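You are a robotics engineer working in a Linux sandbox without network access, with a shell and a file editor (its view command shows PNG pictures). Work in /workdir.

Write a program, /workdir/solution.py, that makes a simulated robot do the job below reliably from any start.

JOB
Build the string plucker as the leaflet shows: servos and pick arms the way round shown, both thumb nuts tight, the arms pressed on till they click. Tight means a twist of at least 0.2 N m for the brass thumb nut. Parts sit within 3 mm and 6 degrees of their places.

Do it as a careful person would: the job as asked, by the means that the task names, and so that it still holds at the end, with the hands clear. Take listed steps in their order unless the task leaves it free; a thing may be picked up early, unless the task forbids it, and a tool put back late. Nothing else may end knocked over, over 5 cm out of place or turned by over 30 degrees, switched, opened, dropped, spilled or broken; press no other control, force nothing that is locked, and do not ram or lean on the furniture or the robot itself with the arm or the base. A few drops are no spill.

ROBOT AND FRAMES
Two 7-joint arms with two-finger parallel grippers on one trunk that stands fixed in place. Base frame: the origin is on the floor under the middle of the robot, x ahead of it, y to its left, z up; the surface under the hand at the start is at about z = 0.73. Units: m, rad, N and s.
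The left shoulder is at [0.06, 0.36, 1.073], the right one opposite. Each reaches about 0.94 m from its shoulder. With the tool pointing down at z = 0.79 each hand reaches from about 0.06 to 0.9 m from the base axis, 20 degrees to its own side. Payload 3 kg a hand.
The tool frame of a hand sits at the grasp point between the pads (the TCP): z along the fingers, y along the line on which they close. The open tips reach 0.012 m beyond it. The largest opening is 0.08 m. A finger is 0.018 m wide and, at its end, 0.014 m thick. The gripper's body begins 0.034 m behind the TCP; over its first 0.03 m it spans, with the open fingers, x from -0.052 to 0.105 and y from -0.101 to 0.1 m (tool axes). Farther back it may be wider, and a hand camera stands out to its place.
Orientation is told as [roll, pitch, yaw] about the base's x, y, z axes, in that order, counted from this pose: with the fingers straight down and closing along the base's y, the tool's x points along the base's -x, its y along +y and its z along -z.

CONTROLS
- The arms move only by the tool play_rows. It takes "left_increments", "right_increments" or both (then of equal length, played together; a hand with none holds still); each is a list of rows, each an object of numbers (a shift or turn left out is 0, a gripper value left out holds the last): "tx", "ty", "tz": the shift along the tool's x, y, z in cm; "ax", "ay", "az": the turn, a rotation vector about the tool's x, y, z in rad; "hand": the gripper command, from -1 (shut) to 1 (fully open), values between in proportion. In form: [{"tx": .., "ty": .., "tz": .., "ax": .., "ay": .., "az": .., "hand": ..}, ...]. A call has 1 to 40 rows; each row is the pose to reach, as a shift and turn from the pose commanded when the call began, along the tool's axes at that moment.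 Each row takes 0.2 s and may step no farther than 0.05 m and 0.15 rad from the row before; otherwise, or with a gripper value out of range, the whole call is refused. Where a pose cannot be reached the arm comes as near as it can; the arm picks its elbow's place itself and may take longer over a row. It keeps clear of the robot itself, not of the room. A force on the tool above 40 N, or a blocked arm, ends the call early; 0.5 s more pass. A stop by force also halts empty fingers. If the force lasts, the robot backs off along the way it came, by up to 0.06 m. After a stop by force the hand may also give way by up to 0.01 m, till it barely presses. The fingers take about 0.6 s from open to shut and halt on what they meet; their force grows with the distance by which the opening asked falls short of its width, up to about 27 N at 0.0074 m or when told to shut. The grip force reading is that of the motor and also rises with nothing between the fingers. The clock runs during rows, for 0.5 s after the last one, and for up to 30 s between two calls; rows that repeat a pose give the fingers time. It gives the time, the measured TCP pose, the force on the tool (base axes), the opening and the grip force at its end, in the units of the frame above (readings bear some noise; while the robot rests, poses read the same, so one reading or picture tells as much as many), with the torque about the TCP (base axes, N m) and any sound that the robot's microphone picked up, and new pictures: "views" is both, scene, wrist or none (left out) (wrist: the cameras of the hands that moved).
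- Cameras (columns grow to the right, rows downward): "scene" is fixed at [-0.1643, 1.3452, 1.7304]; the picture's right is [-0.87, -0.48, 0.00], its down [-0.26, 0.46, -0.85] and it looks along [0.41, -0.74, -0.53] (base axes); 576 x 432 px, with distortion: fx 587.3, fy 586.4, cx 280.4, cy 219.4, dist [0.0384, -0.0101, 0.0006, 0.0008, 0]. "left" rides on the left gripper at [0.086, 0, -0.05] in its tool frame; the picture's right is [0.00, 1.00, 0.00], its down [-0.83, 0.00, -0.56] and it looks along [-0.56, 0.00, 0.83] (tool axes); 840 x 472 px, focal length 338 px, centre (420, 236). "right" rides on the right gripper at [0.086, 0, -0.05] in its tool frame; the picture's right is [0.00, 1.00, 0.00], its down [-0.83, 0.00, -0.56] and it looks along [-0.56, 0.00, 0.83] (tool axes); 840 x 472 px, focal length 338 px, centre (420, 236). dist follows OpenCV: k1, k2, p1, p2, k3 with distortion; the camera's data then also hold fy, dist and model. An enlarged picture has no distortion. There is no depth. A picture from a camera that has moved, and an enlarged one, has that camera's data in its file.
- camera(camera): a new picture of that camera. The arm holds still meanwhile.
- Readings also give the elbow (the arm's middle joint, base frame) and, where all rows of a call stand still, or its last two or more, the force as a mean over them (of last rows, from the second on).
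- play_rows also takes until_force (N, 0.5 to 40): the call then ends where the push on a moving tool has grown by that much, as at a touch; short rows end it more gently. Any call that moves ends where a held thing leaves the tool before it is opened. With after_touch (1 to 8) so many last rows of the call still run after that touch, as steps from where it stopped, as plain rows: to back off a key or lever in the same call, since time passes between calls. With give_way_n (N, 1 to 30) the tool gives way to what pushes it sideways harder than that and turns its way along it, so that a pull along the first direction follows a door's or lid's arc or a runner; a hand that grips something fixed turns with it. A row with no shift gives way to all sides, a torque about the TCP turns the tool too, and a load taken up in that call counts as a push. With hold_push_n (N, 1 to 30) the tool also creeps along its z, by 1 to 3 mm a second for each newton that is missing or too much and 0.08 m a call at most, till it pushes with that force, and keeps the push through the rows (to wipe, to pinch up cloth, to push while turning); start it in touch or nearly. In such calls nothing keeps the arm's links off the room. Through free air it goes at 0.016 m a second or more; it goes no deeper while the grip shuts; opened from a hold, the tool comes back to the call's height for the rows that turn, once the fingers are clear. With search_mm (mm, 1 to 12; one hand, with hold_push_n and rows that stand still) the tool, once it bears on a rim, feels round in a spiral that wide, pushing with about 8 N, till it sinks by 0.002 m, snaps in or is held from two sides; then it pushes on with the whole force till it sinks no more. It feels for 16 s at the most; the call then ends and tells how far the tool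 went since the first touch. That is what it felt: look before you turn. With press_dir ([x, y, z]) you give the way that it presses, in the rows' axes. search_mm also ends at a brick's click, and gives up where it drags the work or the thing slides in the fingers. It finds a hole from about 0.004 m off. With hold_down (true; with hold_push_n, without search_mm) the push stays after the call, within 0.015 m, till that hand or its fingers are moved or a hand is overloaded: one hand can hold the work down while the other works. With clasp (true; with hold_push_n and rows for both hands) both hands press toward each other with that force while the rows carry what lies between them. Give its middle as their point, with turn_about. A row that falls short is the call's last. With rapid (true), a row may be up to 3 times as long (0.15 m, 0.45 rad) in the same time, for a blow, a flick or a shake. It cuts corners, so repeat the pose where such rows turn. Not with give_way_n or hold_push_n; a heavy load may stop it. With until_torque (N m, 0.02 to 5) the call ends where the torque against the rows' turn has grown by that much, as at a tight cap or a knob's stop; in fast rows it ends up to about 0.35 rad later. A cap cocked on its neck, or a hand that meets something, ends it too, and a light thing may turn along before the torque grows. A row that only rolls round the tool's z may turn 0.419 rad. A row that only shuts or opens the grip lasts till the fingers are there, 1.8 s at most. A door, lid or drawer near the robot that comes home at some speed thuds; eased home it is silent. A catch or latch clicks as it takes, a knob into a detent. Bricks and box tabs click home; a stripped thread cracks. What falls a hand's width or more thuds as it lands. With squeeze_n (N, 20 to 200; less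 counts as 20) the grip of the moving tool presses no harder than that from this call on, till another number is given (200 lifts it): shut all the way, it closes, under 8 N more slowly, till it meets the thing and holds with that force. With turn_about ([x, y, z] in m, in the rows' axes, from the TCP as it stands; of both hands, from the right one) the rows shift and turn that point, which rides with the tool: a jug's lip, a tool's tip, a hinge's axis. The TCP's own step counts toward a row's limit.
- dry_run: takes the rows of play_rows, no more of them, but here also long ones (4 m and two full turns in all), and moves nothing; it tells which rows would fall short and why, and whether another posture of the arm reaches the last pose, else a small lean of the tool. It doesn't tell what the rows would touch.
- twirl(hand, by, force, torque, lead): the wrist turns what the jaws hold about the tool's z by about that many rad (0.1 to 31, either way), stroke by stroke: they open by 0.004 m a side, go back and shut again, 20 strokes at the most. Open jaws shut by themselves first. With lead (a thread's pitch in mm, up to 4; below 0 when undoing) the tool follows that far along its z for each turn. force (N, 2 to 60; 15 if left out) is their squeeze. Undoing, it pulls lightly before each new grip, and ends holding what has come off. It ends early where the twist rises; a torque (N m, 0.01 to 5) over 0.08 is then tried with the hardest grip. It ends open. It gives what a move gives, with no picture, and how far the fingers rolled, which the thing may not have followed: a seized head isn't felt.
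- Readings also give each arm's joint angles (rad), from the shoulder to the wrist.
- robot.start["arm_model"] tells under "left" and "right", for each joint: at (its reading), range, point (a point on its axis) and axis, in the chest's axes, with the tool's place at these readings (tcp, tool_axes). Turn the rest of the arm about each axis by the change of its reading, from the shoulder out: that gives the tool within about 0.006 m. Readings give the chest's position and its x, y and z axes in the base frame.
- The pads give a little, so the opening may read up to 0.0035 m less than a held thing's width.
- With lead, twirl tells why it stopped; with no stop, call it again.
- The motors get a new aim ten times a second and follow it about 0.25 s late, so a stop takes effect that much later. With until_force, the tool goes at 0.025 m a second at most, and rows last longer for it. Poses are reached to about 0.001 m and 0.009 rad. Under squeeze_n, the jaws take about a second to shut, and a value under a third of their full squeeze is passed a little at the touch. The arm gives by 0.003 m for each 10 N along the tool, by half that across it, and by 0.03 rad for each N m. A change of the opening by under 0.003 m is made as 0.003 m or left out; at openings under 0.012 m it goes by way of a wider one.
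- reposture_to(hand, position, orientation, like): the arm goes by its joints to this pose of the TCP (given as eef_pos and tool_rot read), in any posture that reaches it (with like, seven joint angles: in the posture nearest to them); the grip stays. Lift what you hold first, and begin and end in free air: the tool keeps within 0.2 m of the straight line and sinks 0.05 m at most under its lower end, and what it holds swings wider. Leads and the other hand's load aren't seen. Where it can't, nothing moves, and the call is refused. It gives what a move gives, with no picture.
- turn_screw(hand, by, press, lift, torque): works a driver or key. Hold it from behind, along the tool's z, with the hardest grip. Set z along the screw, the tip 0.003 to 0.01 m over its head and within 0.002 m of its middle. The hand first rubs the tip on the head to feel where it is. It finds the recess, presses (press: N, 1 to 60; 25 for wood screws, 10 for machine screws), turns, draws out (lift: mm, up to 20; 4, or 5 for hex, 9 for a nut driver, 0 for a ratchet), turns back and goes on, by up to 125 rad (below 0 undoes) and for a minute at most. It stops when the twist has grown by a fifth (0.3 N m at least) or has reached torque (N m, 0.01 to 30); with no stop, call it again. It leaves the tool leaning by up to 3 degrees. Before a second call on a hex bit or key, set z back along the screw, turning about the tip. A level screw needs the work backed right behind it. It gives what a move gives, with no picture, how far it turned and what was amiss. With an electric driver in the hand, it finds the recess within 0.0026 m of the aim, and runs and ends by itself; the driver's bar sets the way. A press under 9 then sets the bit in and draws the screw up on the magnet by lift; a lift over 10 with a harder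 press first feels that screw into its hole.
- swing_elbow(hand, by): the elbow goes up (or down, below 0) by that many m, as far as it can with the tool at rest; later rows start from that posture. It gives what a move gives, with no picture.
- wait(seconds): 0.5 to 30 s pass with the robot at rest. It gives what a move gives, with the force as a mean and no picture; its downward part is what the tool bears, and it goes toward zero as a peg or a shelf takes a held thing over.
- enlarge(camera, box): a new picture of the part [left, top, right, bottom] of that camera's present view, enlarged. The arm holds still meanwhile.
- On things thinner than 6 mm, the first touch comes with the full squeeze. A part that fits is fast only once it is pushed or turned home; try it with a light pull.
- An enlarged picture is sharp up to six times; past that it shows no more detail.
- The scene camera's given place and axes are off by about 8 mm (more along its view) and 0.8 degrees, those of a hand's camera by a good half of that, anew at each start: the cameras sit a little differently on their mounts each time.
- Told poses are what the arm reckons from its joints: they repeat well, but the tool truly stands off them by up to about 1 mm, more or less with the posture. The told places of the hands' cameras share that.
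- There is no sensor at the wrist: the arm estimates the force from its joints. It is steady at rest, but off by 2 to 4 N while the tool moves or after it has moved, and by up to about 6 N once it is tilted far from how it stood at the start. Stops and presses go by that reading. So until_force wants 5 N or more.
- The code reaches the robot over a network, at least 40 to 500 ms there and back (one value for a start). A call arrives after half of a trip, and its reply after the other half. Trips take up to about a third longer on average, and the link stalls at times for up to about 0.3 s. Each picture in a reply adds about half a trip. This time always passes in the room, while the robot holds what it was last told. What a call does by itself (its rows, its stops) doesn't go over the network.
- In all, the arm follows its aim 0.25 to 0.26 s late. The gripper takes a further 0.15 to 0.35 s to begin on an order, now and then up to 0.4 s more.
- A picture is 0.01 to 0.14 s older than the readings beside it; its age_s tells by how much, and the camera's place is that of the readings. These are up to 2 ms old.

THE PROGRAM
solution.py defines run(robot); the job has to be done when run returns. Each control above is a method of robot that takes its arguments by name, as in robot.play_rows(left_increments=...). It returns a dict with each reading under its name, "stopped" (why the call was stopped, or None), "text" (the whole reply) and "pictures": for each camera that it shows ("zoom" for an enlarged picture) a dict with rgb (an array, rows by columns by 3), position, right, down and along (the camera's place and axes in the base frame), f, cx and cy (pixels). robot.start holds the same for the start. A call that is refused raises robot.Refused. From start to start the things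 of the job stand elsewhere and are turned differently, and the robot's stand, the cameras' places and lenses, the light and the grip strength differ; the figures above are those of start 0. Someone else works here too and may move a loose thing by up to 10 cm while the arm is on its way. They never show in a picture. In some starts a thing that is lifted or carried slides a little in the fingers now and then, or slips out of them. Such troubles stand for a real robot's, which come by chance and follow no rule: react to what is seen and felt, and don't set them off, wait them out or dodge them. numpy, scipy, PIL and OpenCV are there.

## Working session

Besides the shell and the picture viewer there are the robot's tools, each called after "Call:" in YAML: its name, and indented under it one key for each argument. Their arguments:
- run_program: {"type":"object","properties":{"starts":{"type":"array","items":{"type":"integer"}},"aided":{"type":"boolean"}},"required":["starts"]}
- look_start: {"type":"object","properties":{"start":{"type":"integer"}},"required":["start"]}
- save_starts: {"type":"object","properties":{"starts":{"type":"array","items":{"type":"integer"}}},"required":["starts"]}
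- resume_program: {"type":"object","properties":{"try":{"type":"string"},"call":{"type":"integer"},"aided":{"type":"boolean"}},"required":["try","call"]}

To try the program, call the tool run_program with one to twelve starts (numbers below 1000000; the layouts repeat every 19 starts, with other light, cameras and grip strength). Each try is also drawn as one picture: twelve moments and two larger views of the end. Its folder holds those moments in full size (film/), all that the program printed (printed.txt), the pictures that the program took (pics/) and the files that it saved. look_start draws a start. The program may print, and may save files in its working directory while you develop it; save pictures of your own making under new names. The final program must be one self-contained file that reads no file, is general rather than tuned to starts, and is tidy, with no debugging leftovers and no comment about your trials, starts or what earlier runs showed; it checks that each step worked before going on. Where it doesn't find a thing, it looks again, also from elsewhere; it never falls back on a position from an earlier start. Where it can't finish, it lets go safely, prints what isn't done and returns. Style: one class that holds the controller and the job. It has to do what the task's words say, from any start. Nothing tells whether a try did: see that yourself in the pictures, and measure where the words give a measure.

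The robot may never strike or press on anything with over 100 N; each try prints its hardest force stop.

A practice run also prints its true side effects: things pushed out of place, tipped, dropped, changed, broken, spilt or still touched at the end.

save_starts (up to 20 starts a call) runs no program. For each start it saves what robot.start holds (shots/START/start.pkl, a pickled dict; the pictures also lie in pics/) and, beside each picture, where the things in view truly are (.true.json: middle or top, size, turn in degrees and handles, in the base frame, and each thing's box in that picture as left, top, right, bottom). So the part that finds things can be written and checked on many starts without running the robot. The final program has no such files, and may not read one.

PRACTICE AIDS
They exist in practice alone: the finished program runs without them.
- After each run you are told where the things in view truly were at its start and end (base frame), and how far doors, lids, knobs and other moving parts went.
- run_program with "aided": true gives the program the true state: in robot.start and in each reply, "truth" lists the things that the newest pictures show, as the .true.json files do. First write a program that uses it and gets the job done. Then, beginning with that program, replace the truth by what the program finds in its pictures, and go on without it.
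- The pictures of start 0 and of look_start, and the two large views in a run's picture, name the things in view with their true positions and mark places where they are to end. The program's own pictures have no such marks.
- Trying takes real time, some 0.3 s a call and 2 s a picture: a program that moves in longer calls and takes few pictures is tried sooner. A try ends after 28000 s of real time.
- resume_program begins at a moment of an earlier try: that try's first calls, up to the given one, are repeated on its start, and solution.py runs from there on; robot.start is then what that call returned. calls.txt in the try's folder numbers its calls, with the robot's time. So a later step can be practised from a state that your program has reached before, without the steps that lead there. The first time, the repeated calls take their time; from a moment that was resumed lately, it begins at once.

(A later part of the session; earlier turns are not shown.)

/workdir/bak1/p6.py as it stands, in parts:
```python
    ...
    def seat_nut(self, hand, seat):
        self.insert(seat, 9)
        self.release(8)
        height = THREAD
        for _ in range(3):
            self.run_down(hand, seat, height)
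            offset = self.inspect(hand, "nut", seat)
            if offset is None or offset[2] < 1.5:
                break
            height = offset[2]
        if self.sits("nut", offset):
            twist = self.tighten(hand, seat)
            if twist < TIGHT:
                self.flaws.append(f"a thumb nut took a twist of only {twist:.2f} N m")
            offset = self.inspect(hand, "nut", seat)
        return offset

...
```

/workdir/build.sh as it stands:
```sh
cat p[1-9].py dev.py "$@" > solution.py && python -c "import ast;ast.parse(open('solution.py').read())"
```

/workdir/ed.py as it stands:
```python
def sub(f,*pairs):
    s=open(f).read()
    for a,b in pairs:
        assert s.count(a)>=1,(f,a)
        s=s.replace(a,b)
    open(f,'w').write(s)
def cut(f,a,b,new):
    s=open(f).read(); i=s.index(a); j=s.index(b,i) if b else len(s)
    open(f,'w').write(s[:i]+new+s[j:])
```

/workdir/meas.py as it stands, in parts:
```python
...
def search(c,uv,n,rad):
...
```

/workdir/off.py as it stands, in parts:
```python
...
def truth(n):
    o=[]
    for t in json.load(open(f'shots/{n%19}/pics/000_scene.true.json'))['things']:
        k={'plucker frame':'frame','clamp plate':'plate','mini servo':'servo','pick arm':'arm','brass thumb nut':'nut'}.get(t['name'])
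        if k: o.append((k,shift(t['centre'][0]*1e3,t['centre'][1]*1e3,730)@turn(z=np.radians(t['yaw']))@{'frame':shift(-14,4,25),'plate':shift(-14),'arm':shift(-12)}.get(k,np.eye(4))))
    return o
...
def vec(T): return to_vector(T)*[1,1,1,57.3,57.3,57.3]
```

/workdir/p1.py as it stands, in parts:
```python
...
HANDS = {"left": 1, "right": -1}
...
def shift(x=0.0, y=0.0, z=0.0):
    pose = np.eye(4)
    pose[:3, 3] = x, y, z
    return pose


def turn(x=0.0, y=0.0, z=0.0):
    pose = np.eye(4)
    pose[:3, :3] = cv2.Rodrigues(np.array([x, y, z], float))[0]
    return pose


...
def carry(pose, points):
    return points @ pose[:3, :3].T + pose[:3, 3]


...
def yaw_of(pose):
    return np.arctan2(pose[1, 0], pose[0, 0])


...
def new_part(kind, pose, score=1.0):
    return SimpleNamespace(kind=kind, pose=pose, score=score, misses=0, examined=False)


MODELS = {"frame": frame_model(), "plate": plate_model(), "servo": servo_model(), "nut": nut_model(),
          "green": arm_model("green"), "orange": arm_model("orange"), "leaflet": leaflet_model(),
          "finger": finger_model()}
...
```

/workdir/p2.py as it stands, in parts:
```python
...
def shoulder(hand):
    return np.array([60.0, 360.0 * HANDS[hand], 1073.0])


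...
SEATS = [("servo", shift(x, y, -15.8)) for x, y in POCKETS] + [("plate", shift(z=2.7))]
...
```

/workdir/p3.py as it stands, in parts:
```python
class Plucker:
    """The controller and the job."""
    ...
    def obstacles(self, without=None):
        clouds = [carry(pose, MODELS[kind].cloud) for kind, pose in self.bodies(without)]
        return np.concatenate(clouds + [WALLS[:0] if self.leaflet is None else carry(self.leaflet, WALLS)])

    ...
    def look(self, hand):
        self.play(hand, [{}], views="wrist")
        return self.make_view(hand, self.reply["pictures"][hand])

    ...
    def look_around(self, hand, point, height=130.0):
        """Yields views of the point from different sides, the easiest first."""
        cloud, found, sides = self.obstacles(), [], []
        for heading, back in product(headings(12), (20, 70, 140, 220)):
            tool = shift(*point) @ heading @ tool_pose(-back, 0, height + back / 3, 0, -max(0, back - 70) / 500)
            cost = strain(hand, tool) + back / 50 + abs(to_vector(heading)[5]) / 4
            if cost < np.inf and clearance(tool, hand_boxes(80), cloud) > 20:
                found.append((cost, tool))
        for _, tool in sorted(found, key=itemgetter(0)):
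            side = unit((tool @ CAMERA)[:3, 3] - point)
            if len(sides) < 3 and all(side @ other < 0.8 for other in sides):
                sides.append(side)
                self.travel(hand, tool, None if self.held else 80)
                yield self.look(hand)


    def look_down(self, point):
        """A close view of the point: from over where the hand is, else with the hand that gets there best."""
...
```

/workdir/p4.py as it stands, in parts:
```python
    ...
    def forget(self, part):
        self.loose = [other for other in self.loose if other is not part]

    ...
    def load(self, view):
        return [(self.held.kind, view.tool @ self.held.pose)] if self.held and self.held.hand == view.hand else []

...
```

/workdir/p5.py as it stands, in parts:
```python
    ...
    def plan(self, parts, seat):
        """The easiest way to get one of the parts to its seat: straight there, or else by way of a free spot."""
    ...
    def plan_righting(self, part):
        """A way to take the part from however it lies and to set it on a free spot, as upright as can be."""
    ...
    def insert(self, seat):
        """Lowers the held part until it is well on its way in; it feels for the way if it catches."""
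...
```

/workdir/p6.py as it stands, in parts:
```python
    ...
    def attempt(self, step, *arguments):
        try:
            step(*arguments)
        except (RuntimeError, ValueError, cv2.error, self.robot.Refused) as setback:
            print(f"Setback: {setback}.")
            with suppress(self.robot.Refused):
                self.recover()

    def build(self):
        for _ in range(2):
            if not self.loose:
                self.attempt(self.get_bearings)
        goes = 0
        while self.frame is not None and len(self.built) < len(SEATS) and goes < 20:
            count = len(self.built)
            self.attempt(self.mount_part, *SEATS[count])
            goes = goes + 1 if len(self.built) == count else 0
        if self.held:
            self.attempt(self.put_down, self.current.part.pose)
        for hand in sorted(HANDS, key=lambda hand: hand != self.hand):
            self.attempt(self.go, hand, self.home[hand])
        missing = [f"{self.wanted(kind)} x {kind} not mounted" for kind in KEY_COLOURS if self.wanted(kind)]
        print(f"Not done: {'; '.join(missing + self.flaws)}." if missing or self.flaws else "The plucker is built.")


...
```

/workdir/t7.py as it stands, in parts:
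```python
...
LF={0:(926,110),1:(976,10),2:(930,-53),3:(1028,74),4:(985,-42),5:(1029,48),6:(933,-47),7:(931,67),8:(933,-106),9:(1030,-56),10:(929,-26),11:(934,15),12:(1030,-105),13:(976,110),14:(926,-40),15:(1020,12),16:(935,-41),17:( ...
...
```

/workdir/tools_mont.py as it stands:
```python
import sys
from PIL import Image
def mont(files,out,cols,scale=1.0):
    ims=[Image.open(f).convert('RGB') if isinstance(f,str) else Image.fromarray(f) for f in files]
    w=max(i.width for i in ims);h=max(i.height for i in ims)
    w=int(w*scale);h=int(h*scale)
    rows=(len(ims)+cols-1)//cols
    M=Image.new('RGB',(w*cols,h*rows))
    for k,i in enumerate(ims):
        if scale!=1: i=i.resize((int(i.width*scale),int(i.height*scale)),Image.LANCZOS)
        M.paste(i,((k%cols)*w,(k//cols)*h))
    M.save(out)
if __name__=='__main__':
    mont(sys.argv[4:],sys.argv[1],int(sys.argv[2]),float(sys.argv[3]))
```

Call:
resume_program:
  try: "025_start118"
  call: 373

```text
start 118: the program ran to its end; ended at 1287 s after 191 calls; force stops 0; side effects: none; picture: runs/028_start118/film.png
truly, at the start (base frame, m): plucker frame middle [0.684, 0.004, 0.753], turned 85.0 degrees; clamp plate middle [0.821, 0.01, 0.737], turned -93.0 degrees; mini servo middle [0.701, 0.227, 0.749], turned -172.0 degrees; mini servo middle [0.538, -0.046, 0.749], turned 172.0 degrees; mini servo middle [0.491, 0.132, 0.749], turned 50.0 degrees; mini servo middle [0.787, 0.205, 0.749], turned -34.0 degrees; mini servo middle [0.59, 0.204, 0.749], turned -148.0 degrees; mini servo middle [0.566, 0.282, 0.749], turned 42.0 degrees; pick arm middle [0.779, -0.243, 0.743], turned -26.0 degrees; pick arm middle [0.823, -0.18, 0.743], turned 121.0 degrees; pick arm middle [0.69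, -0.31, 0.743], turned -122.0 degrees; pick arm middle [0.632, -0.206, 0.743], turned 23.0 degrees; pick arm middle [0.502, -0.149, 0.743], turned 142.0 degrees; pick arm middle [0.664, -0.381, 0.743], turned 19.0 degrees; brass thumb nut middle [0.803, 0.306, 0.737], turned 94.0 degrees; brass thumb nut middle [0.563, -0.125, 0.737], turned -47.0 degrees
truly, at the end (base frame, m): plucker frame middle [0.683, 0.002, 0.753], turned 85.0 degrees; clamp plate middle [0.681, 0.001, 0.764], turned 84.0 degrees; mini servo middle [0.659, 0.056, 0.758], turned 84.0 degrees; mini servo middle [0.668, -0.077, 0.758], turned 85.0 degrees; mini servo middle [0.699, -0.08, 0.758], turned 85.0 degrees; mini servo middle [0.691, 0.053, 0.758], turned 84.0 degrees; mini servo middle [0.664, -0.011, 0.758], turned 85.0 degrees; mini servo middle [0.695, -0.014, 0.758], turned 85.0 degrees; pick arm middle [0.779, -0.243, 0.743], turned -26.0 degrees; pick arm middle [0.823, -0.18, 0.743], turned 121.0 degrees; pick arm middle [0.69, -0.31, 0.743], turned -122.0 degrees; pick arm middle [0.632, -0.206, 0.743], turned 23.0 degrees; pick arm middle [0.502, -0.149, 0.743], turned 142.0 degrees; pick arm middle [0.664, -0.381, 0.743], turned 19.0 degrees; brass thumb nut middle [0.692, 0.127, 0.769], turned -99.0 degrees; brass thumb nut middle [0.668, -0.123, 0.769], turned -117.0 degrees
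built 8 9
```

```bash
cd /workdir; for d in 026_start111 027_start84 028_start118; do echo == $d; grep -v ' frame \[' runs/$d/log.txt | cut -c1-170; done
```

```text
== 026_start111
#138 t=310 4 s(705,-16,-19)0.79 left cost 24.26 w 44.06 tilt None [431.67   7.44 746.17  48.84  31.34 -33.3 ] cpu 8.68
  #146 pick True s(705,-16,-20)0.71 z 741.83 [-0.42  0.   -0.14  0.23  0.1  -0.34]
  #148 load [0.93, 0.93, 0.92, 0.94, 0.92] [-0.54 -0.29 -0.04 -0.39  0.75 -0.53] op 42.8
   #152 swing_elbow None {'left hand out of reach, approached as far as the arm can': 'row 1'}
  #166 examine True s(413,0,4)0.84 z 7.87 up [ 0.01  1.   -0.01] cpu 12.2
#166 t=377 4 s(413,0,4)0.84 left cost 8.84 w 43.04 tilt None [436.46  -1.32 732.9   14.44  -0.24 -43.48] cpu 29.45
  #168 pick False s(413,0,5)0.86 z 737.22 False
#168 t=404 4 s(413,0,5)0.86 left cost 10.07 w 43.0 tilt None [435.14  -4.86 735.75   9.19  -3.81 -44.89] cpu 36.54
  #170 pick False s(412,1,5)0.88 z 739.46 False
#170 t=413 4 s(412,1,5)0.88 left cost 10.61 w 43.0 tilt None [437.5   -0.11 733.66  20.29  -2.28 -43.09] cpu 43.62
  #178 pick True s(413,1,5)0.89 z 738.89 [0.03 0.   0.19 0.23 0.28 0.09]
  #180 load [0.94, 0.95, 0.92, 0.95, 0.92] [-0.24  0.14  0.54  0.74 -9.29  0.06] op 41.8
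  #197 examine True s(440,1,-32)0.84 z 7.76 up [-0.  1.  0.] cpu 11.33
#197 t=468 4 s(440,1,-32)0.84 left cost 7.86 w 43.0 tilt None [437.48  -2.52 731.51  11.85  -4.91 -44.82] cpu 62.72
  #199 pick False s(441,1,-31)0.85 z 738.8 False
#199 t=492 4 s(441,1,-31)0.85 left cost 8.95 w 43.0 tilt None [438.06  -1.94 731.88  14.78  -6.12 -44.72] cpu 69.91
  #207 pick True s(441,1,-30)0.86 z 738.49 [-0.03 -0.    0.67  0.12 -0.06 -0.19]
  #209 load [0.95, 0.95, 0.95, 0.95, 0.9] [-0.03  0.24  0.63  0.9  -2.88  0.85] op 42.1
  #226 examine True s(439,-2,-46)0.78 z -0.01 up [-0.  0.  1.] cpu 10.09
#226 t=547 4 s(439,-2,-46)0.78 right cost 0.97 w 32 tilt 0 False cpu 81.0
  #234 pick True s(441,-1,-46)0.81 z 729.74 [ 0.33  0.   -0.21 -0.09 -0.04 -0.19]
  #236 load [0.92, 0.92, 0.9, 0.92, 0.9] [-0.19 -0.   -0.08 -0.23  0.67 -0.27] op 31.0
  #239 load [0.99, 0.99, 0.99, 0.99, 0.99] [-0.1   0.01 -0.2  -0.22  0.86 -0.16] op 31.0
  #242 lined [-0.05  0.05 17.28 -0.13 -0.18  0.16]
  #243 inserted -0.02
  #246 inspect [0.73] [-0.04  0.3  -0.69  0.12  0.83  1.55] True
== 027_start84
  #280 inspect [0.92] [-0.06  0.17 10.89  0.25  0.01 -0.11] False
  #288 press 12 right lean 0.01 False
  #290 inspect [0.91] [-0.27  0.38 11.14  0.29  0.01  0.05] False
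  #298 press 12 right lean 0.01 False
  #300 inspect [0.91] [-0.02  0.39 10.93  0.24  0.01 -0.02] False
!! #300 mount_part the plate part does not sit right op 0.0
#302 t=614 6 p(657,-66,-88)0.91 right cost 12.22 w 8 tilt 0 False cpu 31.94
  #308 pick True p(657,-66,-88)0.93 z 769.76 [-0.32  0.    0.24  0.06 -0.06  0.  ]
  #310 load [0.93, 0.93, 0.93, 0.93, 0.93] [-0.46 -0.1   0.19  0.05 -0.08 -0.06] op 7.3
  #312 load [0.93, 0.93, 0.93, 0.93, 0.42] [-0.47 -0.11  0.22  0.04 -0.09 -0.12] op 7.3
  #317 lined [ 0.01  0.66 21.15  0.28 -0.1   0.08]
  #318 inserted 6.85
  #321 inspect [0.88] [ 0.07  0.03  0.43 -0.2   0.01  0.04] True
== 028_start118
#373 t=848 8 n(754,114,-35)0.81 left cost 32.12 w 25.6 tilt None [562.1   62.1  742.95  33.13  79.98 114.39] cpu 9.56
  #379 pick True n(754,115,-32)0.90 z 749.4 [-0.28 -0.    0.48  0.33  0.27  0.03]
  #381 load [0.99, 0.99, 0.99, 0.99, 0.58] [ 0.51  0.05 -0.56 -0.17 -0.72  0.03] op 24.5
  #398 examine True n(554,54,-3)0.85 z -0.22 up [-0.01 -0.    1.  ] cpu 4.57
#398 t=900 8 n(554,54,-3)0.85 left cost 1.08 w 26 tilt 0 False cpu 16.16
  #400 pick False n(554,54,-3)0.50 z 729.78 False
#400 t=915 8 n(555,-4,0)0.97 left cost 1.11 w 26 tilt 0 False cpu 17.65
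  #406 pick True n(554,-4,0)0.97 z 729.84 [ 0.08 -0.   -0.58  0.02  0.06 -0.12]
  #408 load [0.9, 0.9, 0.9, 0.91, 0.9] [ 0.67  0.04 -0.45  0.08  0.16 -0.12] op 24.8
  #411 load [0.91, 0.91, 0.91, 0.91, 0.91] [ 0.91  0.03 -0.6   0.07  0.1  -0.12] op 24.8
  #416 lined [-0.48 -0.6  15.97  0.04 -0.04  0.26]
  #417 inserted 4.56
  #420 inspect [0.97] [0.3  0.   4.   0.33 0.82 0.  ] False
   run [ 0.01 -0.03  0.07 -0.01  0.1   0.02 -0.01 -0.01 -0.01  0.  ]
  #462 inspect [0.94] [ 0.71  0.1   1.4  -0.24  2.59 -0.  ] True
   twists [ 0.09  0.08  0.01 -0.02  0.03 -0.01  0.07  0.14  0.06  0.04  0.03  0.09  0.08 -0.15  0.14  0.05  0.1   0.07  0.11  0.14  0.11  0.25  0.1   0.25  0.1  -0.02  0.
```

Call:
resume_program:
  try: "025_start115"
  call: 160

```text
start 115: the program ran to its end; ended at 456 s after 46 calls; force stops 0; side effects: none; picture: runs/029_start115/film.png
truly, at the start (base frame, m): plucker frame middle [0.681, 0.094, 0.753], turned 87.0 degrees; clamp plate middle [0.812, 0.013, 0.737], turned -87.0 degrees; mini servo middle [0.736, 0.327, 0.749], turned -167.0 degrees; mini servo middle [0.513, 0.332, 0.749], turned 132.0 degrees; mini servo middle [0.584, 0.285, 0.749], turned -14.0 degrees; mini servo middle [0.766, 0.255, 0.749], turned -83.0 degrees; mini servo middle [0.486, -0.027, 0.749], turned 81.0 degrees; mini servo middle [0.715, 0.382, 0.749], turned -141.0 degrees; pick arm middle [0.529, -0.116, 0.743], turned -172.0 degrees; pick arm middle [0.438, -0.16, 0.743], turned 123.0 degrees; pick arm middle [0.657, -0.32, 0.743], turned -152.0 degrees; pick arm middle [0.65, -0.188, 0.743], turned 67.0 degrees; pick arm middle [0.641, -0.268, 0.743], turned -88.0 degrees; pick arm middle [0.75, -0.302, 0.743], turned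 -18.0 degrees; brass thumb nut middle [0.627, -0.11, 0.737], turned 74.0 degrees; brass thumb nut middle [0.771, -0.191, 0.737], turned -149.0 degrees
truly, at the end (base frame, m): plucker frame middle [0.681, 0.094, 0.753], turned 87.0 degrees; clamp plate middle [0.812, 0.013, 0.737], turned -87.0 degrees; mini servo middle [0.7, 0.012, 0.758], turned 86.0 degrees; mini servo middle [0.669, 0.015, 0.758], turned 87.0 degrees; mini servo middle [0.662, 0.08, 0.758], turned 86.0 degrees; mini servo middle [0.655, 0.148, 0.758], turned 86.0 degrees; mini servo middle [0.486, -0.027, 0.749], turned 81.0 degrees; mini servo middle [0.693, 0.079, 0.758], turned 87.0 degrees; pick arm middle [0.529, -0.116, 0.743], turned -172.0 degrees; pick arm middle [0.438, -0.16, 0.743], turned 123.0 degrees; pick arm middle [0.657, -0.32, 0.743], turned -152.0 degrees; pick arm middle [0.65, -0.188, 0.743], turned 67.0 degrees; pick arm middle [0.641, -0.268, 0.743], turned -88.0 degrees; pick arm middle [0.75, -0.302, 0.743], turned -18.0 degrees; brass thumb nut middle [0.627, -0.11, 0.737], turned 74.0 degrees; brass thumb nut middle [0.771, -0.191, 0.737], turned -149.0 degrees
built 4 5
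```

Call:
resume_program:
  try: "025_start114"
  call: 665

```text
start 114: the program ran to its end; ended at 1895 s after 119 calls; force stops 0; side effects: none; picture: runs/030_start114/film.png
truly, at the start (base frame, m): plucker frame middle [0.645, 0.105, 0.753], turned -83.0 degrees; clamp plate middle [0.775, 0.11, 0.737], turned -90.0 degrees; mini servo middle [0.516, 0.178, 0.749], turned -1.0 degrees; mini servo middle [0.511, 0.398, 0.749], turned 42.0 degrees; mini servo middle [0.439, 0.143, 0.749], turned 69.0 degrees; mini servo middle [0.782, 0.307, 0.749], turned -139.0 degrees; mini servo middle [0.6, 0.351, 0.749], turned 83.0 degrees; mini servo middle [0.678, 0.441, 0.749], turned 127.0 degrees; pick arm middle [0.529, -0.128, 0.743], turned 66.0 degrees; pick arm middle [0.704, -0.117, 0.743], turned 108.0 degrees; pick arm middle [0.61, -0.109, 0.743], turned -137.0 degrees; pick arm middle [0.795, -0.077, 0.743], turned 65.0 degrees; pick arm middle [0.44, 0.074, 0.743], turned 98.0 degrees; pick arm middle [0.781, -0.21, 0.743], turned -73.0 degrees; brass thumb nut middle [0.507, 0.082, 0.737], turned 149.0 degrees; brass thumb nut middle [0.67, -0.273, 0.737], turned -21.0 degrees
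truly, at the end (base frame, m): plucker frame middle [0.643, 0.105, 0.753], turned -83.0 degrees; clamp plate middle [0.645, 0.105, 0.764], turned -83.0 degrees; mini servo middle [0.678, 0.057, 0.758], turned -83.0 degrees; mini servo middle [0.61, 0.182, 0.758], turned -83.0 degrees; mini servo middle [0.628, 0.117, 0.758], turned -83.0 degrees; mini servo middle [0.646, 0.054, 0.758], turned -83.0 degrees; mini servo middle [0.659, 0.121, 0.758], turned -83.0 degrees; mini servo middle [0.641, 0.186, 0.758], turned -84.0 degrees; pick arm middle [0.529, -0.128, 0.743], turned 66.0 degrees; pick arm middle [0.704, -0.117, 0.743], turned 108.0 degrees; pick arm middle [0.61, -0.109, 0.743], turned -137.0 degrees; pick arm middle [0.662, 0.101, 0.785], turned -84.0 degrees; pick arm middle [0.68, 0.036, 0.785], turned -83.0 degrees; pick arm middle [0.644, 0.165, 0.785], turned -83.0 degrees; brass thumb nut middle [0.631, 0.231, 0.769], turned 83.0 degrees; brass thumb nut middle [0.66, -0.02, 0.769], turned -32.0 degrees
Setback: the fingers did not get hold of the green part.
built 11 12
```

Call:
resume_program:
  try: "025_start116"
  call: 768

```text
start 116: the program ran to its end; ended at 1954 s after 57 calls; force stops 0; side effects: none; picture: runs/031_start116/film.png
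truly, at the start (base frame, m): plucker frame middle [0.639, -0.068, 0.753], turned -88.0 degrees; clamp plate middle [0.767, -0.001, 0.737], turned -90.0 degrees; mini servo middle [0.7, 0.227, 0.749], turned -118.0 degrees; mini servo middle [0.617, 0.147, 0.749], turned -72.0 degrees; mini servo middle [0.659, 0.164, 0.749], turned 102.0 degrees; mini servo middle [0.535, 0.108, 0.749], turned 176.0 degrees; mini servo middle [0.499, -0.085, 0.749], turned -90.0 degrees; mini servo middle [0.662, 0.328, 0.749], turned -43.0 degrees; pick arm middle [0.528, -0.194, 0.743], turned 100.0 degrees; pick arm middle [0.444, -0.303, 0.743], turned -141.0 degrees; pick arm middle [0.496, -0.015, 0.743], turned 135.0 degrees; pick arm middle [0.651, -0.324, 0.743], turned -103.0 degrees; pick arm middle [0.516, -0.138, 0.743], turned 167.0 degrees; pick arm middle [0.803, -0.176, 0.743], turned 97.0 degrees; brass thumb nut middle [0.601, 0.212, 0.737], turned 90.0 degrees; brass thumb nut middle [0.502, -0.33, 0.737], turned 164.0 degrees
truly, at the end (base frame, m): plucker frame middle [0.638, -0.065, 0.753], turned -88.0 degrees; clamp plate middle [0.64, -0.065, 0.764], turned -88.0 degrees; mini servo middle [0.624, -0.051, 0.758], turned -88.0 degrees; mini servo middle [0.637, -0.117, 0.758], turned -88.0 degrees; mini servo middle [0.644, 0.015, 0.758], turned -88.0 degrees; mini servo middle [0.668, -0.116, 0.758], turned -88.0 degrees; mini servo middle [0.656, -0.05, 0.758], turned -88.0 degrees; mini servo middle [0.612, 0.014, 0.758], turned -88.0 degrees; pick arm middle [0.528, -0.194, 0.743], turned 100.0 degrees; pick arm middle [0.444, -0.303, 0.743], turned -141.0 degrees; pick arm middle [0.613, -0.006, 0.785], turned -88.0 degrees; pick arm middle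 [0.644, -0.005, 0.785], turned -88.0 degrees; pick arm middle [0.657, -0.07, 0.785], turned -88.0 degrees; pick arm middle [0.669, -0.136, 0.785], turned -88.0 degrees; brass thumb nut middle [0.637, 0.061, 0.769], turned 146.0 degrees; brass thumb nut middle [0.644, -0.191, 0.769], turned -173.0 degrees
built 12 13
```

```bash
cd /workdir; for d in runs/029* runs/030* runs/031*; do echo == $d; grep -v ' frame \[' $d/log.txt | cut -c1-170 | head -50; done
```

```text
== runs/029_start115
#160 t=334 4 s(697,88,90)0.67 left cost 5.65 w 45.23 tilt None [559.03  33.77 731.04   5.1   -1.61 157.3 ] cpu 13.63
  #174 examine True s(693,84,89)0.73 z 26.49 up [ 0.29 -0.72  0.63] cpu 13.38
  #174 pick False s(693,84,89)0.73 z 756.49 False
#174 t=376 4 s(693,84,89)0.73 left cost 19.1 w 32 tilt 0.8 [460.17  59.83 730.     0.     0.   135.01] cpu 29.38
  #180 pick True s(694,84,89)0.72 z 756.58 [ 0.91  0.    0.39  0.37  0.14 -0.16]
  #182 load [0.86, 0.88, 0.92, 0.92, 0.73] [-0.29  0.15 -0.27  0.16  1.93  1.32] op 31.5
#185 t=419 4 s(460,59,135)1.00 left cost 0.97 w 32 tilt 0 False cpu 30.69
  #192 pick True s(460,59,135)0.86 z 729.3 [-0.27  0.    0.31 -0.03 -0.08 -0.2 ]
  #194 load [0.96, 0.96, 0.95, 0.97, 0.96] [-0.55 -0.02 -0.33 -0.33  1.17  0.26] op 31.1
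  #197 load [0.99, 0.99, 1.0, 0.99, 1.0] [-0.31 -0.03 -0.44 -0.41  0.42  0.05] op 31.1
  #202 lined [-0.11  0.73 18.03  0.46  0.16  0.2 ]
  #203 inserted 0.13
  #206 inspect [0.87] [ 0.17  0.61 -0.83 -0.9  -0.18 -0.25] True
== runs/030_start114
#665 t=1572 11 g(652,67,-70)0.83 left cost 20.07 w 34.93 tilt None [518.83  59.88 740.02   5.88  19.1  -51.67] cpu 18.18
   #671 play_rows stopped in row 2 (left hand): the held thing left the tool; the commanded pose is now the measured one {}
!! #672 pick the fingers did not get hold of the green part op 48.3
!! #672 mount_part the fingers did not get hold of the green part op 48.3
#674 t=1607 11 g(652,67,-70)0.85 left cost 14.23 w 36.92 tilt None [521.26  58.44 742.85  -2.17   0.9  -45.  ] cpu 35.3
  #688 examine True g(649,73,-70)0.82 z 37.79 up [ 0.17 -0.99  0.02] cpu 4.75
  #688 pick False g(649,73,-70)0.82 z 767.79 False
#688 t=1649 11 g(649,73,-70)0.82 left cost 37.78 w 12.49 tilt None [528.01  56.08 756.3    7.21  70.79 -58.23] cpu 55.51
  #702 examine True g(649,73,-71)0.83 z 37.36 up [ 0.17 -0.98  0.03] cpu 4.81
  #702 pick False g(649,73,-71)0.83 z 767.36 False
#702 t=1696 11 g(649,73,-71)0.83 left cost 39.78 w 5.88 tilt None [516.79  40.95 736.94  93.09 -81.21 123.25] cpu 75.75
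  #708 pick True g(649,74,-71)0.92 z 768.46 [-0.2   0.    0.1  -0.3   0.26 -0.05]
  #710 load [1.0, 1.0, 1.0, 1.0, 1.0] [-1.17 -0.1   0.94 -0.14 -0.54 -0.06] op 4.6
  #727 examine True g(511,34,-97)0.86 z 6.16 up [-0.09 -1.    0.  ] cpu 4.73
#727 t=1765 11 g(511,34,-97)0.86 right cost 13.41 w 38.63 tilt None [ 530.29   23.66  733.8   -23.3    13.72 -125.66] cpu 88.53
  #736 pick True g(513,34,-97)0.93 z 737.16 [-0.14  0.    0.41 -0.27 -0.39  0.06]
  #738 load [0.95, 0.95, 0.95, 0.96, 0.95] [-0.64 -0.72 -0.35 -1.48 -0.09  0.47] op 38.0
  #755 examine True g(528,22,-132)0.92 z -0.21 up [-0. -0.  1.] cpu 4.93
#755 t=1835 11 g(528,22,-132)0.92 left cost 1.57 w 14 tilt 0 False cpu 95.39
  #762 pick True g(526,22,-132)0.87 z 729.28 [-0.01  0.   -0.45  0.25  0.42 -0.16]
  #764 load [0.93, 0.51, 0.64, 0.74, 0.41] [-0.03  0.04 -0.66 -0.05  0.56 -1.03] op 13.0
  #767 load [0.98, 0.51, 0.51, 0.5, 0.37] [-0.23  0.   -0.51  0.16  0.46 -1.03] op 13.0
  #772 lined [ 0.21  0.14  7.15  0.36 -0.11  0.  ]
  #773 inserted 0.85
  #776 inspect [0.97] [-0.43  0.28  0.65  0.46  0.17  0.16] True
   #780 play_rows None {'heard': 'snap'}
  #782 press 27 left lean 0.01 True
  #784 inspect [0.95] [ 0.05  0.4  -0.38  0.23  0.51  0.12] True
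== runs/031_start116
#768 t=1833 12 o(632,30,-93)0.90 left cost 26.33 w 15.81 tilt None [ 506.93   20.6   740.06   30.84  -46.5  -153.98] cpu 15.37
  #776 pick True o(635,31,-93)0.91 z 766.8 [ 0.26  0.    3.66 -0.14  0.06  0.11]
  #778 load [0.81, 0.73, 0.63, 0.81, 0.61] [-1.57  0.85  2.44  1.41  3.68  4.86] op 13.7
  #795 examine True o(504,20,-157)0.81 z -0.79 up [0.   0.01 1.  ] cpu 4.37
#795 t=1897 12 o(504,20,-157)0.81 left cost 2.47 w 14 tilt 0 False cpu 21.88
  #801 pick True o(504,20,-157)0.92 z 729.37 [-0.06 -0.   -0.13 -0.41 -0.25 -0.25]
  #803 load [1.0, 0.87, 0.85, 0.76, 0.75] [ 0.31  0.47 -1.06  0.56 -0.05 -0.23] op 12.9
  #806 load [0.98, 0.88, 0.87, 0.91, 0.78] [ 0.18  0.36 -0.99  0.54 -0.   -0.81] op 12.9
  #809 lined [ 0.15 -0.25  6.49  0.09 -0.22  0.09]
   #812 play_rows stopped in row 4 (left hand): it sank and bears again, or is held from two sides; the commanded pose is now th {'the left tool went since the first touc
  #812 inserted 2.19
  #815 inspect [0.94] [-0.36 -0.1   1.64 -0.23 -0.13 -0.57] True
   #821 play_rows None {'heard': 'snap'}
  #823 press 27 left lean 0.00 True
  #825 inspect [0.95] [-0.71 -0.13  1.01 -0.57 -0.13  0.7 ] True
```

```bash
cd /workdir && grep -h twists runs/02[458]*/log.txt | python -c "
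import sys,re,numpy as np
for l in sys.stdin:
    a=np.array([float(x) for x in re.findall(r'-?\d+\.\d*',l)]); print(len(a),' '.join('%d'%round(100*x) for x in a[-26:]))
"
```

```text
11 16 5 22 -6 24 -4 8 25 -9 0 25
13 0 9 10 -4 30 -14 0 10 29 8 -7 0 30
21 9 13 -3 23 19 -4 -7 22 21 18 6 -3 28 6 -3 18 14 15 20 17 41
17 8 13 -4 2 -11 14 12 18 11 -8 11 17 18 34 29 18 35
4 31 1 35 24
10 1 28 5 6 5 19 26 -4 5 25
4 31 21 50 47
4 41 13 46 33
9 -8 25 3 -1 11 35 17 -1 25
8 17 15 24 7 26 10 -9 29
14 15 12 18 27 15 23 22 1 8 16 8 19 8 23
6 15 12 27 34 -1 23
5 26 26 20 -17 31
4 35 13 37 24
5 26 35 11 -2 30
9 4 35 11 8 38 7 2 12 46
5 39 10 15 29 42
9 20 21 12 34 2 21 30 4 28
14 13 9 22 34 8 38 10 -8 22 12 13 22 7 43
10 10 42 -3 -5 10 -20 16 16 24 38
4 37 16 33 24
4 29 -9 28 45
7 -5 24 22 19 6 43 36
9 -10 30 -4 3 13 16 24 -6 25
10 2 33 -16 -16 11 13 17 16 31 33
27 8 1 -2 3 -1 7 14 6 4 3 9 8 -15 14 5 10 7 11 14 11 25 10 25 10 -2 23
```

```bash
cd /workdir && cat t7.py; cat t15.py
```

```text
from off import *
LF={0:(926,110),1:(976,10),2:(930,-53),3:(1028,74),4:(985,-42),5:(1029,48),6:(933,-47),7:(931,67),8:(933,-106),9:(1030,-56),10:(929,-26),11:(934,15),12:(1030,-105),13:(976,110),14:(926,-40),15:(1020,12),16:(935,-41),17:(985,88),18:(926,-40)}
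for n in map(int,sys.argv[1:]):
    T=truth(n); s=Plucker(SimpleNamespace(start={})); s.frame=T[0][1]; s.leaflet=shift(LF[n][0]-91,LF[n][1],730); a=0; o=[]; t=time.time()
    for k,p in T[1:]:
        if k=='arm': k=('green','orange')[a%2]; a+=1
        if k=='nut': p=shift(*p[:3,3])
        s.loose.append(SimpleNamespace(kind=k,pose=p,score=1,view=None,misses=0))
    for k,seat in SEATS:
        for _ in range(4):
            p=s.plan([q for q in s.loose if q.kind==k],seat)
            if p is None: o.append(k[0].upper()+'-NONE'); break
            o.append('%s%s%.0f%s%s'%(k[0],p.hand[0].upper(),p.cost,'t%.0f/%d'%(p.grasp.tilt*57,p.grasp.width) if p.grasp.cost else '','>' if p.spot is not None else ''))
            if p.spot is None: s.loose=[q for q in s.loose if q is not p.part]; break
            p.part.pose=p.spot
        s.built.append((k,seat))
    print(n,'%.0fs'%(time.time()-t),*o)
from off import *
exec(open('t7.py').read().split('\n')[1])
def state(n,built):
    T=truth(n); s=Plucker(SimpleNamespace(start={})); s.frame=T[0][1]; s.leaflet=shift(LF[n][0]-91,LF[n][1],730); a=0
    s.built=SEATS[:built]
    for k,p in T[1:]:
        if k=='arm': k=('green','orange')[a%2]; a+=1
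        if k=='nut': p=shift(*p[:3,3])
        if s.wanted(k): s.loose.append(new_part(k,p))
    return s
if __name__=='__main__':
  s=state(9,6); part=s.loose[0]; cloud=s.obstacles(part)
  seats=s.seat_efforts('plate',SEATS[6][1],cloud)
  for hand,(i,g) in product(HANDS,enumerate(GRASPS['plate'])):
    tool=part.pose@g.pose
    if strain(hand,tool)<np.inf:
        b=hand_boxes(min(80,g.width+11))
        print(hand,g.width,g.tilt,g.pose[:3,3],'strain %.1f'%strain(hand,tool),np.array([clearance(tool,b[:6],cloud),*[clearance(tool,b[k:k+1],cloud) for k in range(6,11)],lowest(tool,b)-TABLE]),'%.1f'%s.effort(hand,g,part.pose,cloud,11),(hand,i) in seats)
  print(len(seats), s.free_spots('plate',cloud,np.array([560,0])))
```

```bash
cd /workdir && export OPENBLAS_NUM_THREADS=1 && cat > t22.py <<'E'
from off import *
exec(open('t7.py').read().split('\n')[1])
START=pickle.load(open('shots/0/start.pkl','rb'))
for seed in range(int(sys.argv[1]),int(sys.argv[2])):
    n=seed%19; rng=np.random.default_rng(seed)
    T=truth(n); s=Plucker(SimpleNamespace(start=START)); s.leaflet=shift(LF[n][0]-91,LF[n][1],730); o=[]; t=time.time()
    flip=lambda: shift(14,-3)@turn(z=np.pi*rng.integers(2))@shift(-14,3)
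    s.frame=T[0][1]@flip(); cols=list(rng.permutation(['green','orange']*3))
    for k,p in T[1:]:
        if k=='arm': k=str(cols.pop())
        if k=='plate': q=p@flip()
        else:
            tree=KDTree(s.obstacles()[:,:2])
            while True:
                q=shift(*p[:3,3]+[*rng.uniform(-45,45,2),0])@turn(z=rng.uniform(0,6.3)*(k!='nut'))
                if tree.query(carry(q,MODELS[k].cloud)[:,:2])[0].min()>12: break
        s.loose.append(new_part(k,q))
    for k,seat in SEATS:
        for _ in range(4):
            parts=[q for q in s.loose if q.kind==k]; p=s.plan(parts,seat)
            if p is None:
                p=s.plan_righting(parts[0]); o.append('%s%s %s'%(k,vec(parts[0].pose)[[0,1,5]].round(),'NONE' if p is None else 'pinch%.0f'%p.cost))
                if p is None: s.forget(parts[0]); break
                p.spot=shift(*p.spot[:2,3],730)@turn(z=yaw_of(p.spot))
            if p.spot is None: s.forget(p.part); break
            p.part.pose=p.spot; o.append(k[0]+'>')
        else: o.append('LOOP')
        s.built.append((k,seat))
    print(seed,n,'%.0fs'%(time.time()-t),*o,flush=True)
E
(timeout 560 python t22.py 0 38 > /tmp/a.txt 2>&1 & timeout 560 python t22.py 38 76 > /tmp/b.txt 2>&1; wait); cat /tmp/a.txt /tmp/b.txt | awk 'NF>3'; wc -l /tmp/a.txt /tmp/b.txt
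```

```text
0 0 15s o> o>
2 2 14s o>
3 3 25s servo[ 963.  348. -126.] NONE p>
5 5 24s g> o>
6 6 19s servo[897. 252.  17.] pinch6 s>
7 7 12s s> g>
8 8 12s o>
9 9 26s s> plate[869. -54.  90.] NONE o>
10 10 14s s> o>
12 12 26s s> p> n> o>
13 13 19s s> o> o>
14 14 12s o>
15 15 20s p> g>
17 17 14s n> g> o>
18 18 12s s>
20 1 11s o>
22 3 20s p>
24 5 30s s> s> p> g> g> o>
25 6 13s s>
26 7 11s s>
28 9 28s servo[954. 222. -77.] NONE o>
29 10 12s s> g>
30 11 12s o>
31 12 26s s> s> p> n> o>
32 13 14s s> s> o>
33 14 13s o>
38 0 13s s> g>
40 2 15s o> o>
41 3 34s servo[961. 327. -84.] NONE n> g> g>
42 4 14s g> o>
43 5 24s s> o>
44 6 14s s>
45 7 11s s> s>
47 9 28s servo[945. 220.  65.] pinch12 s>
49 11 13s g> o>
50 12 32s s> p> nut[887.  84.   0.] pinch5 n> o>
51 13 11s s>
53 15 23s p> g> o>
54 16 16s g> o>
55 17 14s n> o>
56 18 18s g> o>
57 0 14s g>
58 1 11s g>
59 2 14s g>
60 3 19s s> s>
61 4 13s g> o>
62 5 32s s> s> g> g> g> o>
63 6 12s s>
64 7 12s s> g>
66 9 25s s> g> o>
67 10 16s n> g> g>
68 11 12s g>
69 12 29s s> p> n> g> o>
  34 /tmp/a.txt
  33 /tmp/b.txt
  67 total
```

```bash
cd /workdir && export OPENBLAS_NUM_THREADS=1 && cat > t23.py <<'E'
from off import *
exec(open('t7.py').read().split('\n')[1])
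START=pickle.load(open('shots/0/start.pkl','rb'))
for n in range(19):
    T=truth(n); print(n,'frame',vec(T[0][1]@shift(14,-4))[[0,1,5]].round(),'plate',vec(T[1][1]@shift(14))[[0,1,5]].round(),'leaf',LF[n],'far',[(k[0],*p[:2,3].round().astype(int).tolist(),int(min(norm(p[:3,3]-shoulder(h)) for h in HANDS))) for k,p in T[2:] if min(norm(p[:3,3]-shoulder(h)) for h in HANDS)>880])
for x in (860,870,880,890):
    o=[]
    for y in range(-120,121,20):
        s=Plucker(SimpleNamespace(start=START)); s.leaflet=shift(x+65,0,730); s.frame=shift(x-130,y,755)@turn(z=-np.pi/2); s.built=SEATS[:6]
        s.loose=[new_part('plate',shift(x,y,730)@turn(z=-np.pi/2))]; p=s.plan(s.loose,SEATS[6][1])
        o.append('%d:%s'%(y,'--' if p is None else '%.0f/%d/%.2f'%(p.cost,p.grasp.width,p.grasp.tilt)))
    print(x,*o,flush=True)
E
python t23.py
```

```text
0 frame [645. 105. -83.] plate [775. 110. -90.] leaf (926, 110) far []
1 frame [681.  94.  87.] plate [812.  13. -87.] leaf (976, 10) far []
2 frame [639. -68. -88.] plate [767.  -1. -90.] leaf (930, -53) far []
3 frame [666.  94.   0.] plate [871.  90. -91.] leaf (1028, 74) far [('s', 922, 367, 927)]
4 frame [684.   5.  85.] plate [821.  10. -93.] leaf (985, -42) far []
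5 frame [ 739. -120.  -96.] plate [873.  35. -89.] leaf (1029, 48) far [('a', 929, -217, 945)]
6 frame [521. -33. -34.] plate [763. -50. -96.] leaf (933, -47) far [('s', 868, 226, 887)]
7 frame [ 496.   98. -168.] plate [742.  94. -90.] leaf (931, 67) far []
8 frame [654. -81. -89.] plate [775. -90. -90.] leaf (933, -106) far []
9 frame [758. -25. -87.] plate [875. -40. -90.] leaf (1030, -56) far [('s', 913, 219, 930), ('a', 892, -329, 900)]
10 frame [653. -46. -90.] plate [762. -74. -89.] leaf (929, -26) far []
11 frame [640.  13. -93.] plate [773.   2. -93.] leaf (934, 15) far []
12 frame [ 768. -100.  -89.] plate [875. -90. -90.] leaf (1030, -105) far [('a', 871, -295, 882), ('n', 851, 112, 897)]
13 frame [ 572.   62. -155.] plate [ 823.  381. -179.] leaf (976, 110) far [('a', 846, -35, 916), ('a', 876, -196, 900)]
14 frame [639.   6. -95.] plate [765. -63. -86.] leaf (926, -40) far []
15 frame [741.  24. -92.] plate [859. -15. -86.] leaf (1020, 12) far [('a', 884, -255, 898)]
16 frame [630. -56.  91.] plate [ 757. -113.  -91.] leaf (935, -41) far []
17 frame [717. 132. -91.] plate [825. 110. -90.] leaf (985, 88) far []
18 frame [ 555. -109.  177.] plate [775. -40. -90.] leaf (926, -40) far []
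860 -120:7/74/0.35 -100:8/74/0.35 -80:9/74/0.45 -60:10/74/0.45 -40:11/74/0.45 -20:12/8/0.45 0:14/8/0.45 20:12/74/0.45 40:11/74/0.45 60:10/74/0.45 80:9/74/0.45 100:8/74/0.35 120:7/74/0.35
870 -120:8/74/0.35 -100:9/74/0.45 -80:10/74/0.45 -60:11/74/0.45 -40:12/8/0.45 -20:15/8/0.45 0:16/8/0.45 20:14/8/0.45 40:12/74/0.45 60:11/74/0.45 80:10/74/0.45 100:9/74/0.45 120:8/74/0.35
880 -120:10/74/0.45 -100:10/74/0.45 -80:11/74/0.45 -60:13/74/0.45 -40:15/74/0.65 -20:18/74/0.65 0:19/8/0.55 20:17/8/0.55 40:15/8/0.45 60:13/74/0.45 80:11/74/0.45 100:10/74/0.45 120:10/74/0.45
Still running in the background as job /tmp/bash_jobs.1000/d11c723b1034 (pid 7090).
```

```bash
cd /workdir && kill -- -$(cat /tmp/bash_jobs.1000/d11c723b1034/pid); export OPENBLAS_NUM_THREADS=1 && cat > /tmp/e.py <<'E'
import sys; sys.path.insert(0,'.')
from ed import *
sub('p3.py',("                yield self.look(hand)\n\n\n    def look_down","                yield self.look(hand)\n\n    def look_down"))
sub('p6.py',("""        if self.held:
            self.attempt(self.put_down, self.current.part.pose)
""","""        for _ in range(3):
            if self.held:
                self.attempt(self.put_down, self.current.part.pose)
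"""))
for k,end in zip('123456',('\n\n\n','\n\n\n','\n\n','\n\n','\n\n','\n')):
    s=open(f'p{k}.py').read().strip('\n'); open(f'p{k}.py','w').write(s+end)
E
python /tmp/e.py; cat > lint.py <<'E'
import ast,re,glob,collections
src=''.join(open(f).read() for f in sorted(glob.glob('p[1-9].py'))); L=src.split('\n'); tree=ast.parse(src)
print(len(L),'lines', len(src),'chars')
for i,l in enumerate(L):
    if len(l)>120: print('long',i+1,l[:60])
    if l!=l.rstrip(): print('trail',i+1)
    if re.match(r'(def|class) ',l) and not (L[i-1]=='' and (L[i-2]=='' or L[i-2].startswith('# ---'))): print('blank',i+1,l)
    if l.startswith('    def ') and L[i-1]!='' and '"""' not in L[i-1] and not L[i-1].lstrip().startswith('def '): print('blank',i+1,l)
    if L[i-2:i+1]==['']*3 or (L[i-2:i]==['']*2 and l.startswith(' ')): print('many blanks',i+1)
words=collections.Counter(re.findall(r'\w+',src))
for n in ast.walk(tree):
    names=[]
    if isinstance(n,ast.FunctionDef):
        names=[n.name]; loads={x.id for x in ast.walk(n) if isinstance(x,ast.Name) and isinstance(x.ctx,ast.Load)}
        un={x.id for x in ast.walk(n) if isinstance(x,ast.Name) and isinstance(x.ctx,ast.Store)}|{a.arg for a in n.args.args}
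        if un-loads-{'_'}: print('unused in',n.name,un-loads-{'_'})
    if isinstance(n,ast.alias): names=[n.asname or n.name]
    if isinstance(n,ast.Name) and n.id.isupper(): names=[n.id]
    if isinstance(n,ast.keyword) and n.arg: names=[]
    for x in names:
        if words[x]<2: print('unused',x)
for n in ast.walk(tree):
    if isinstance(n,ast.Call) and getattr(n.func,'id','')=='SimpleNamespace':
        for k in n.keywords:
            if k.arg and not re.search(r'\.'+k.arg+r'\b',src): print('unused field',k.arg)
E
python lint.py; sh build.sh
```

```text
1518 lines 80004 chars
unused __init__
unused in free_spots {'self'}
```

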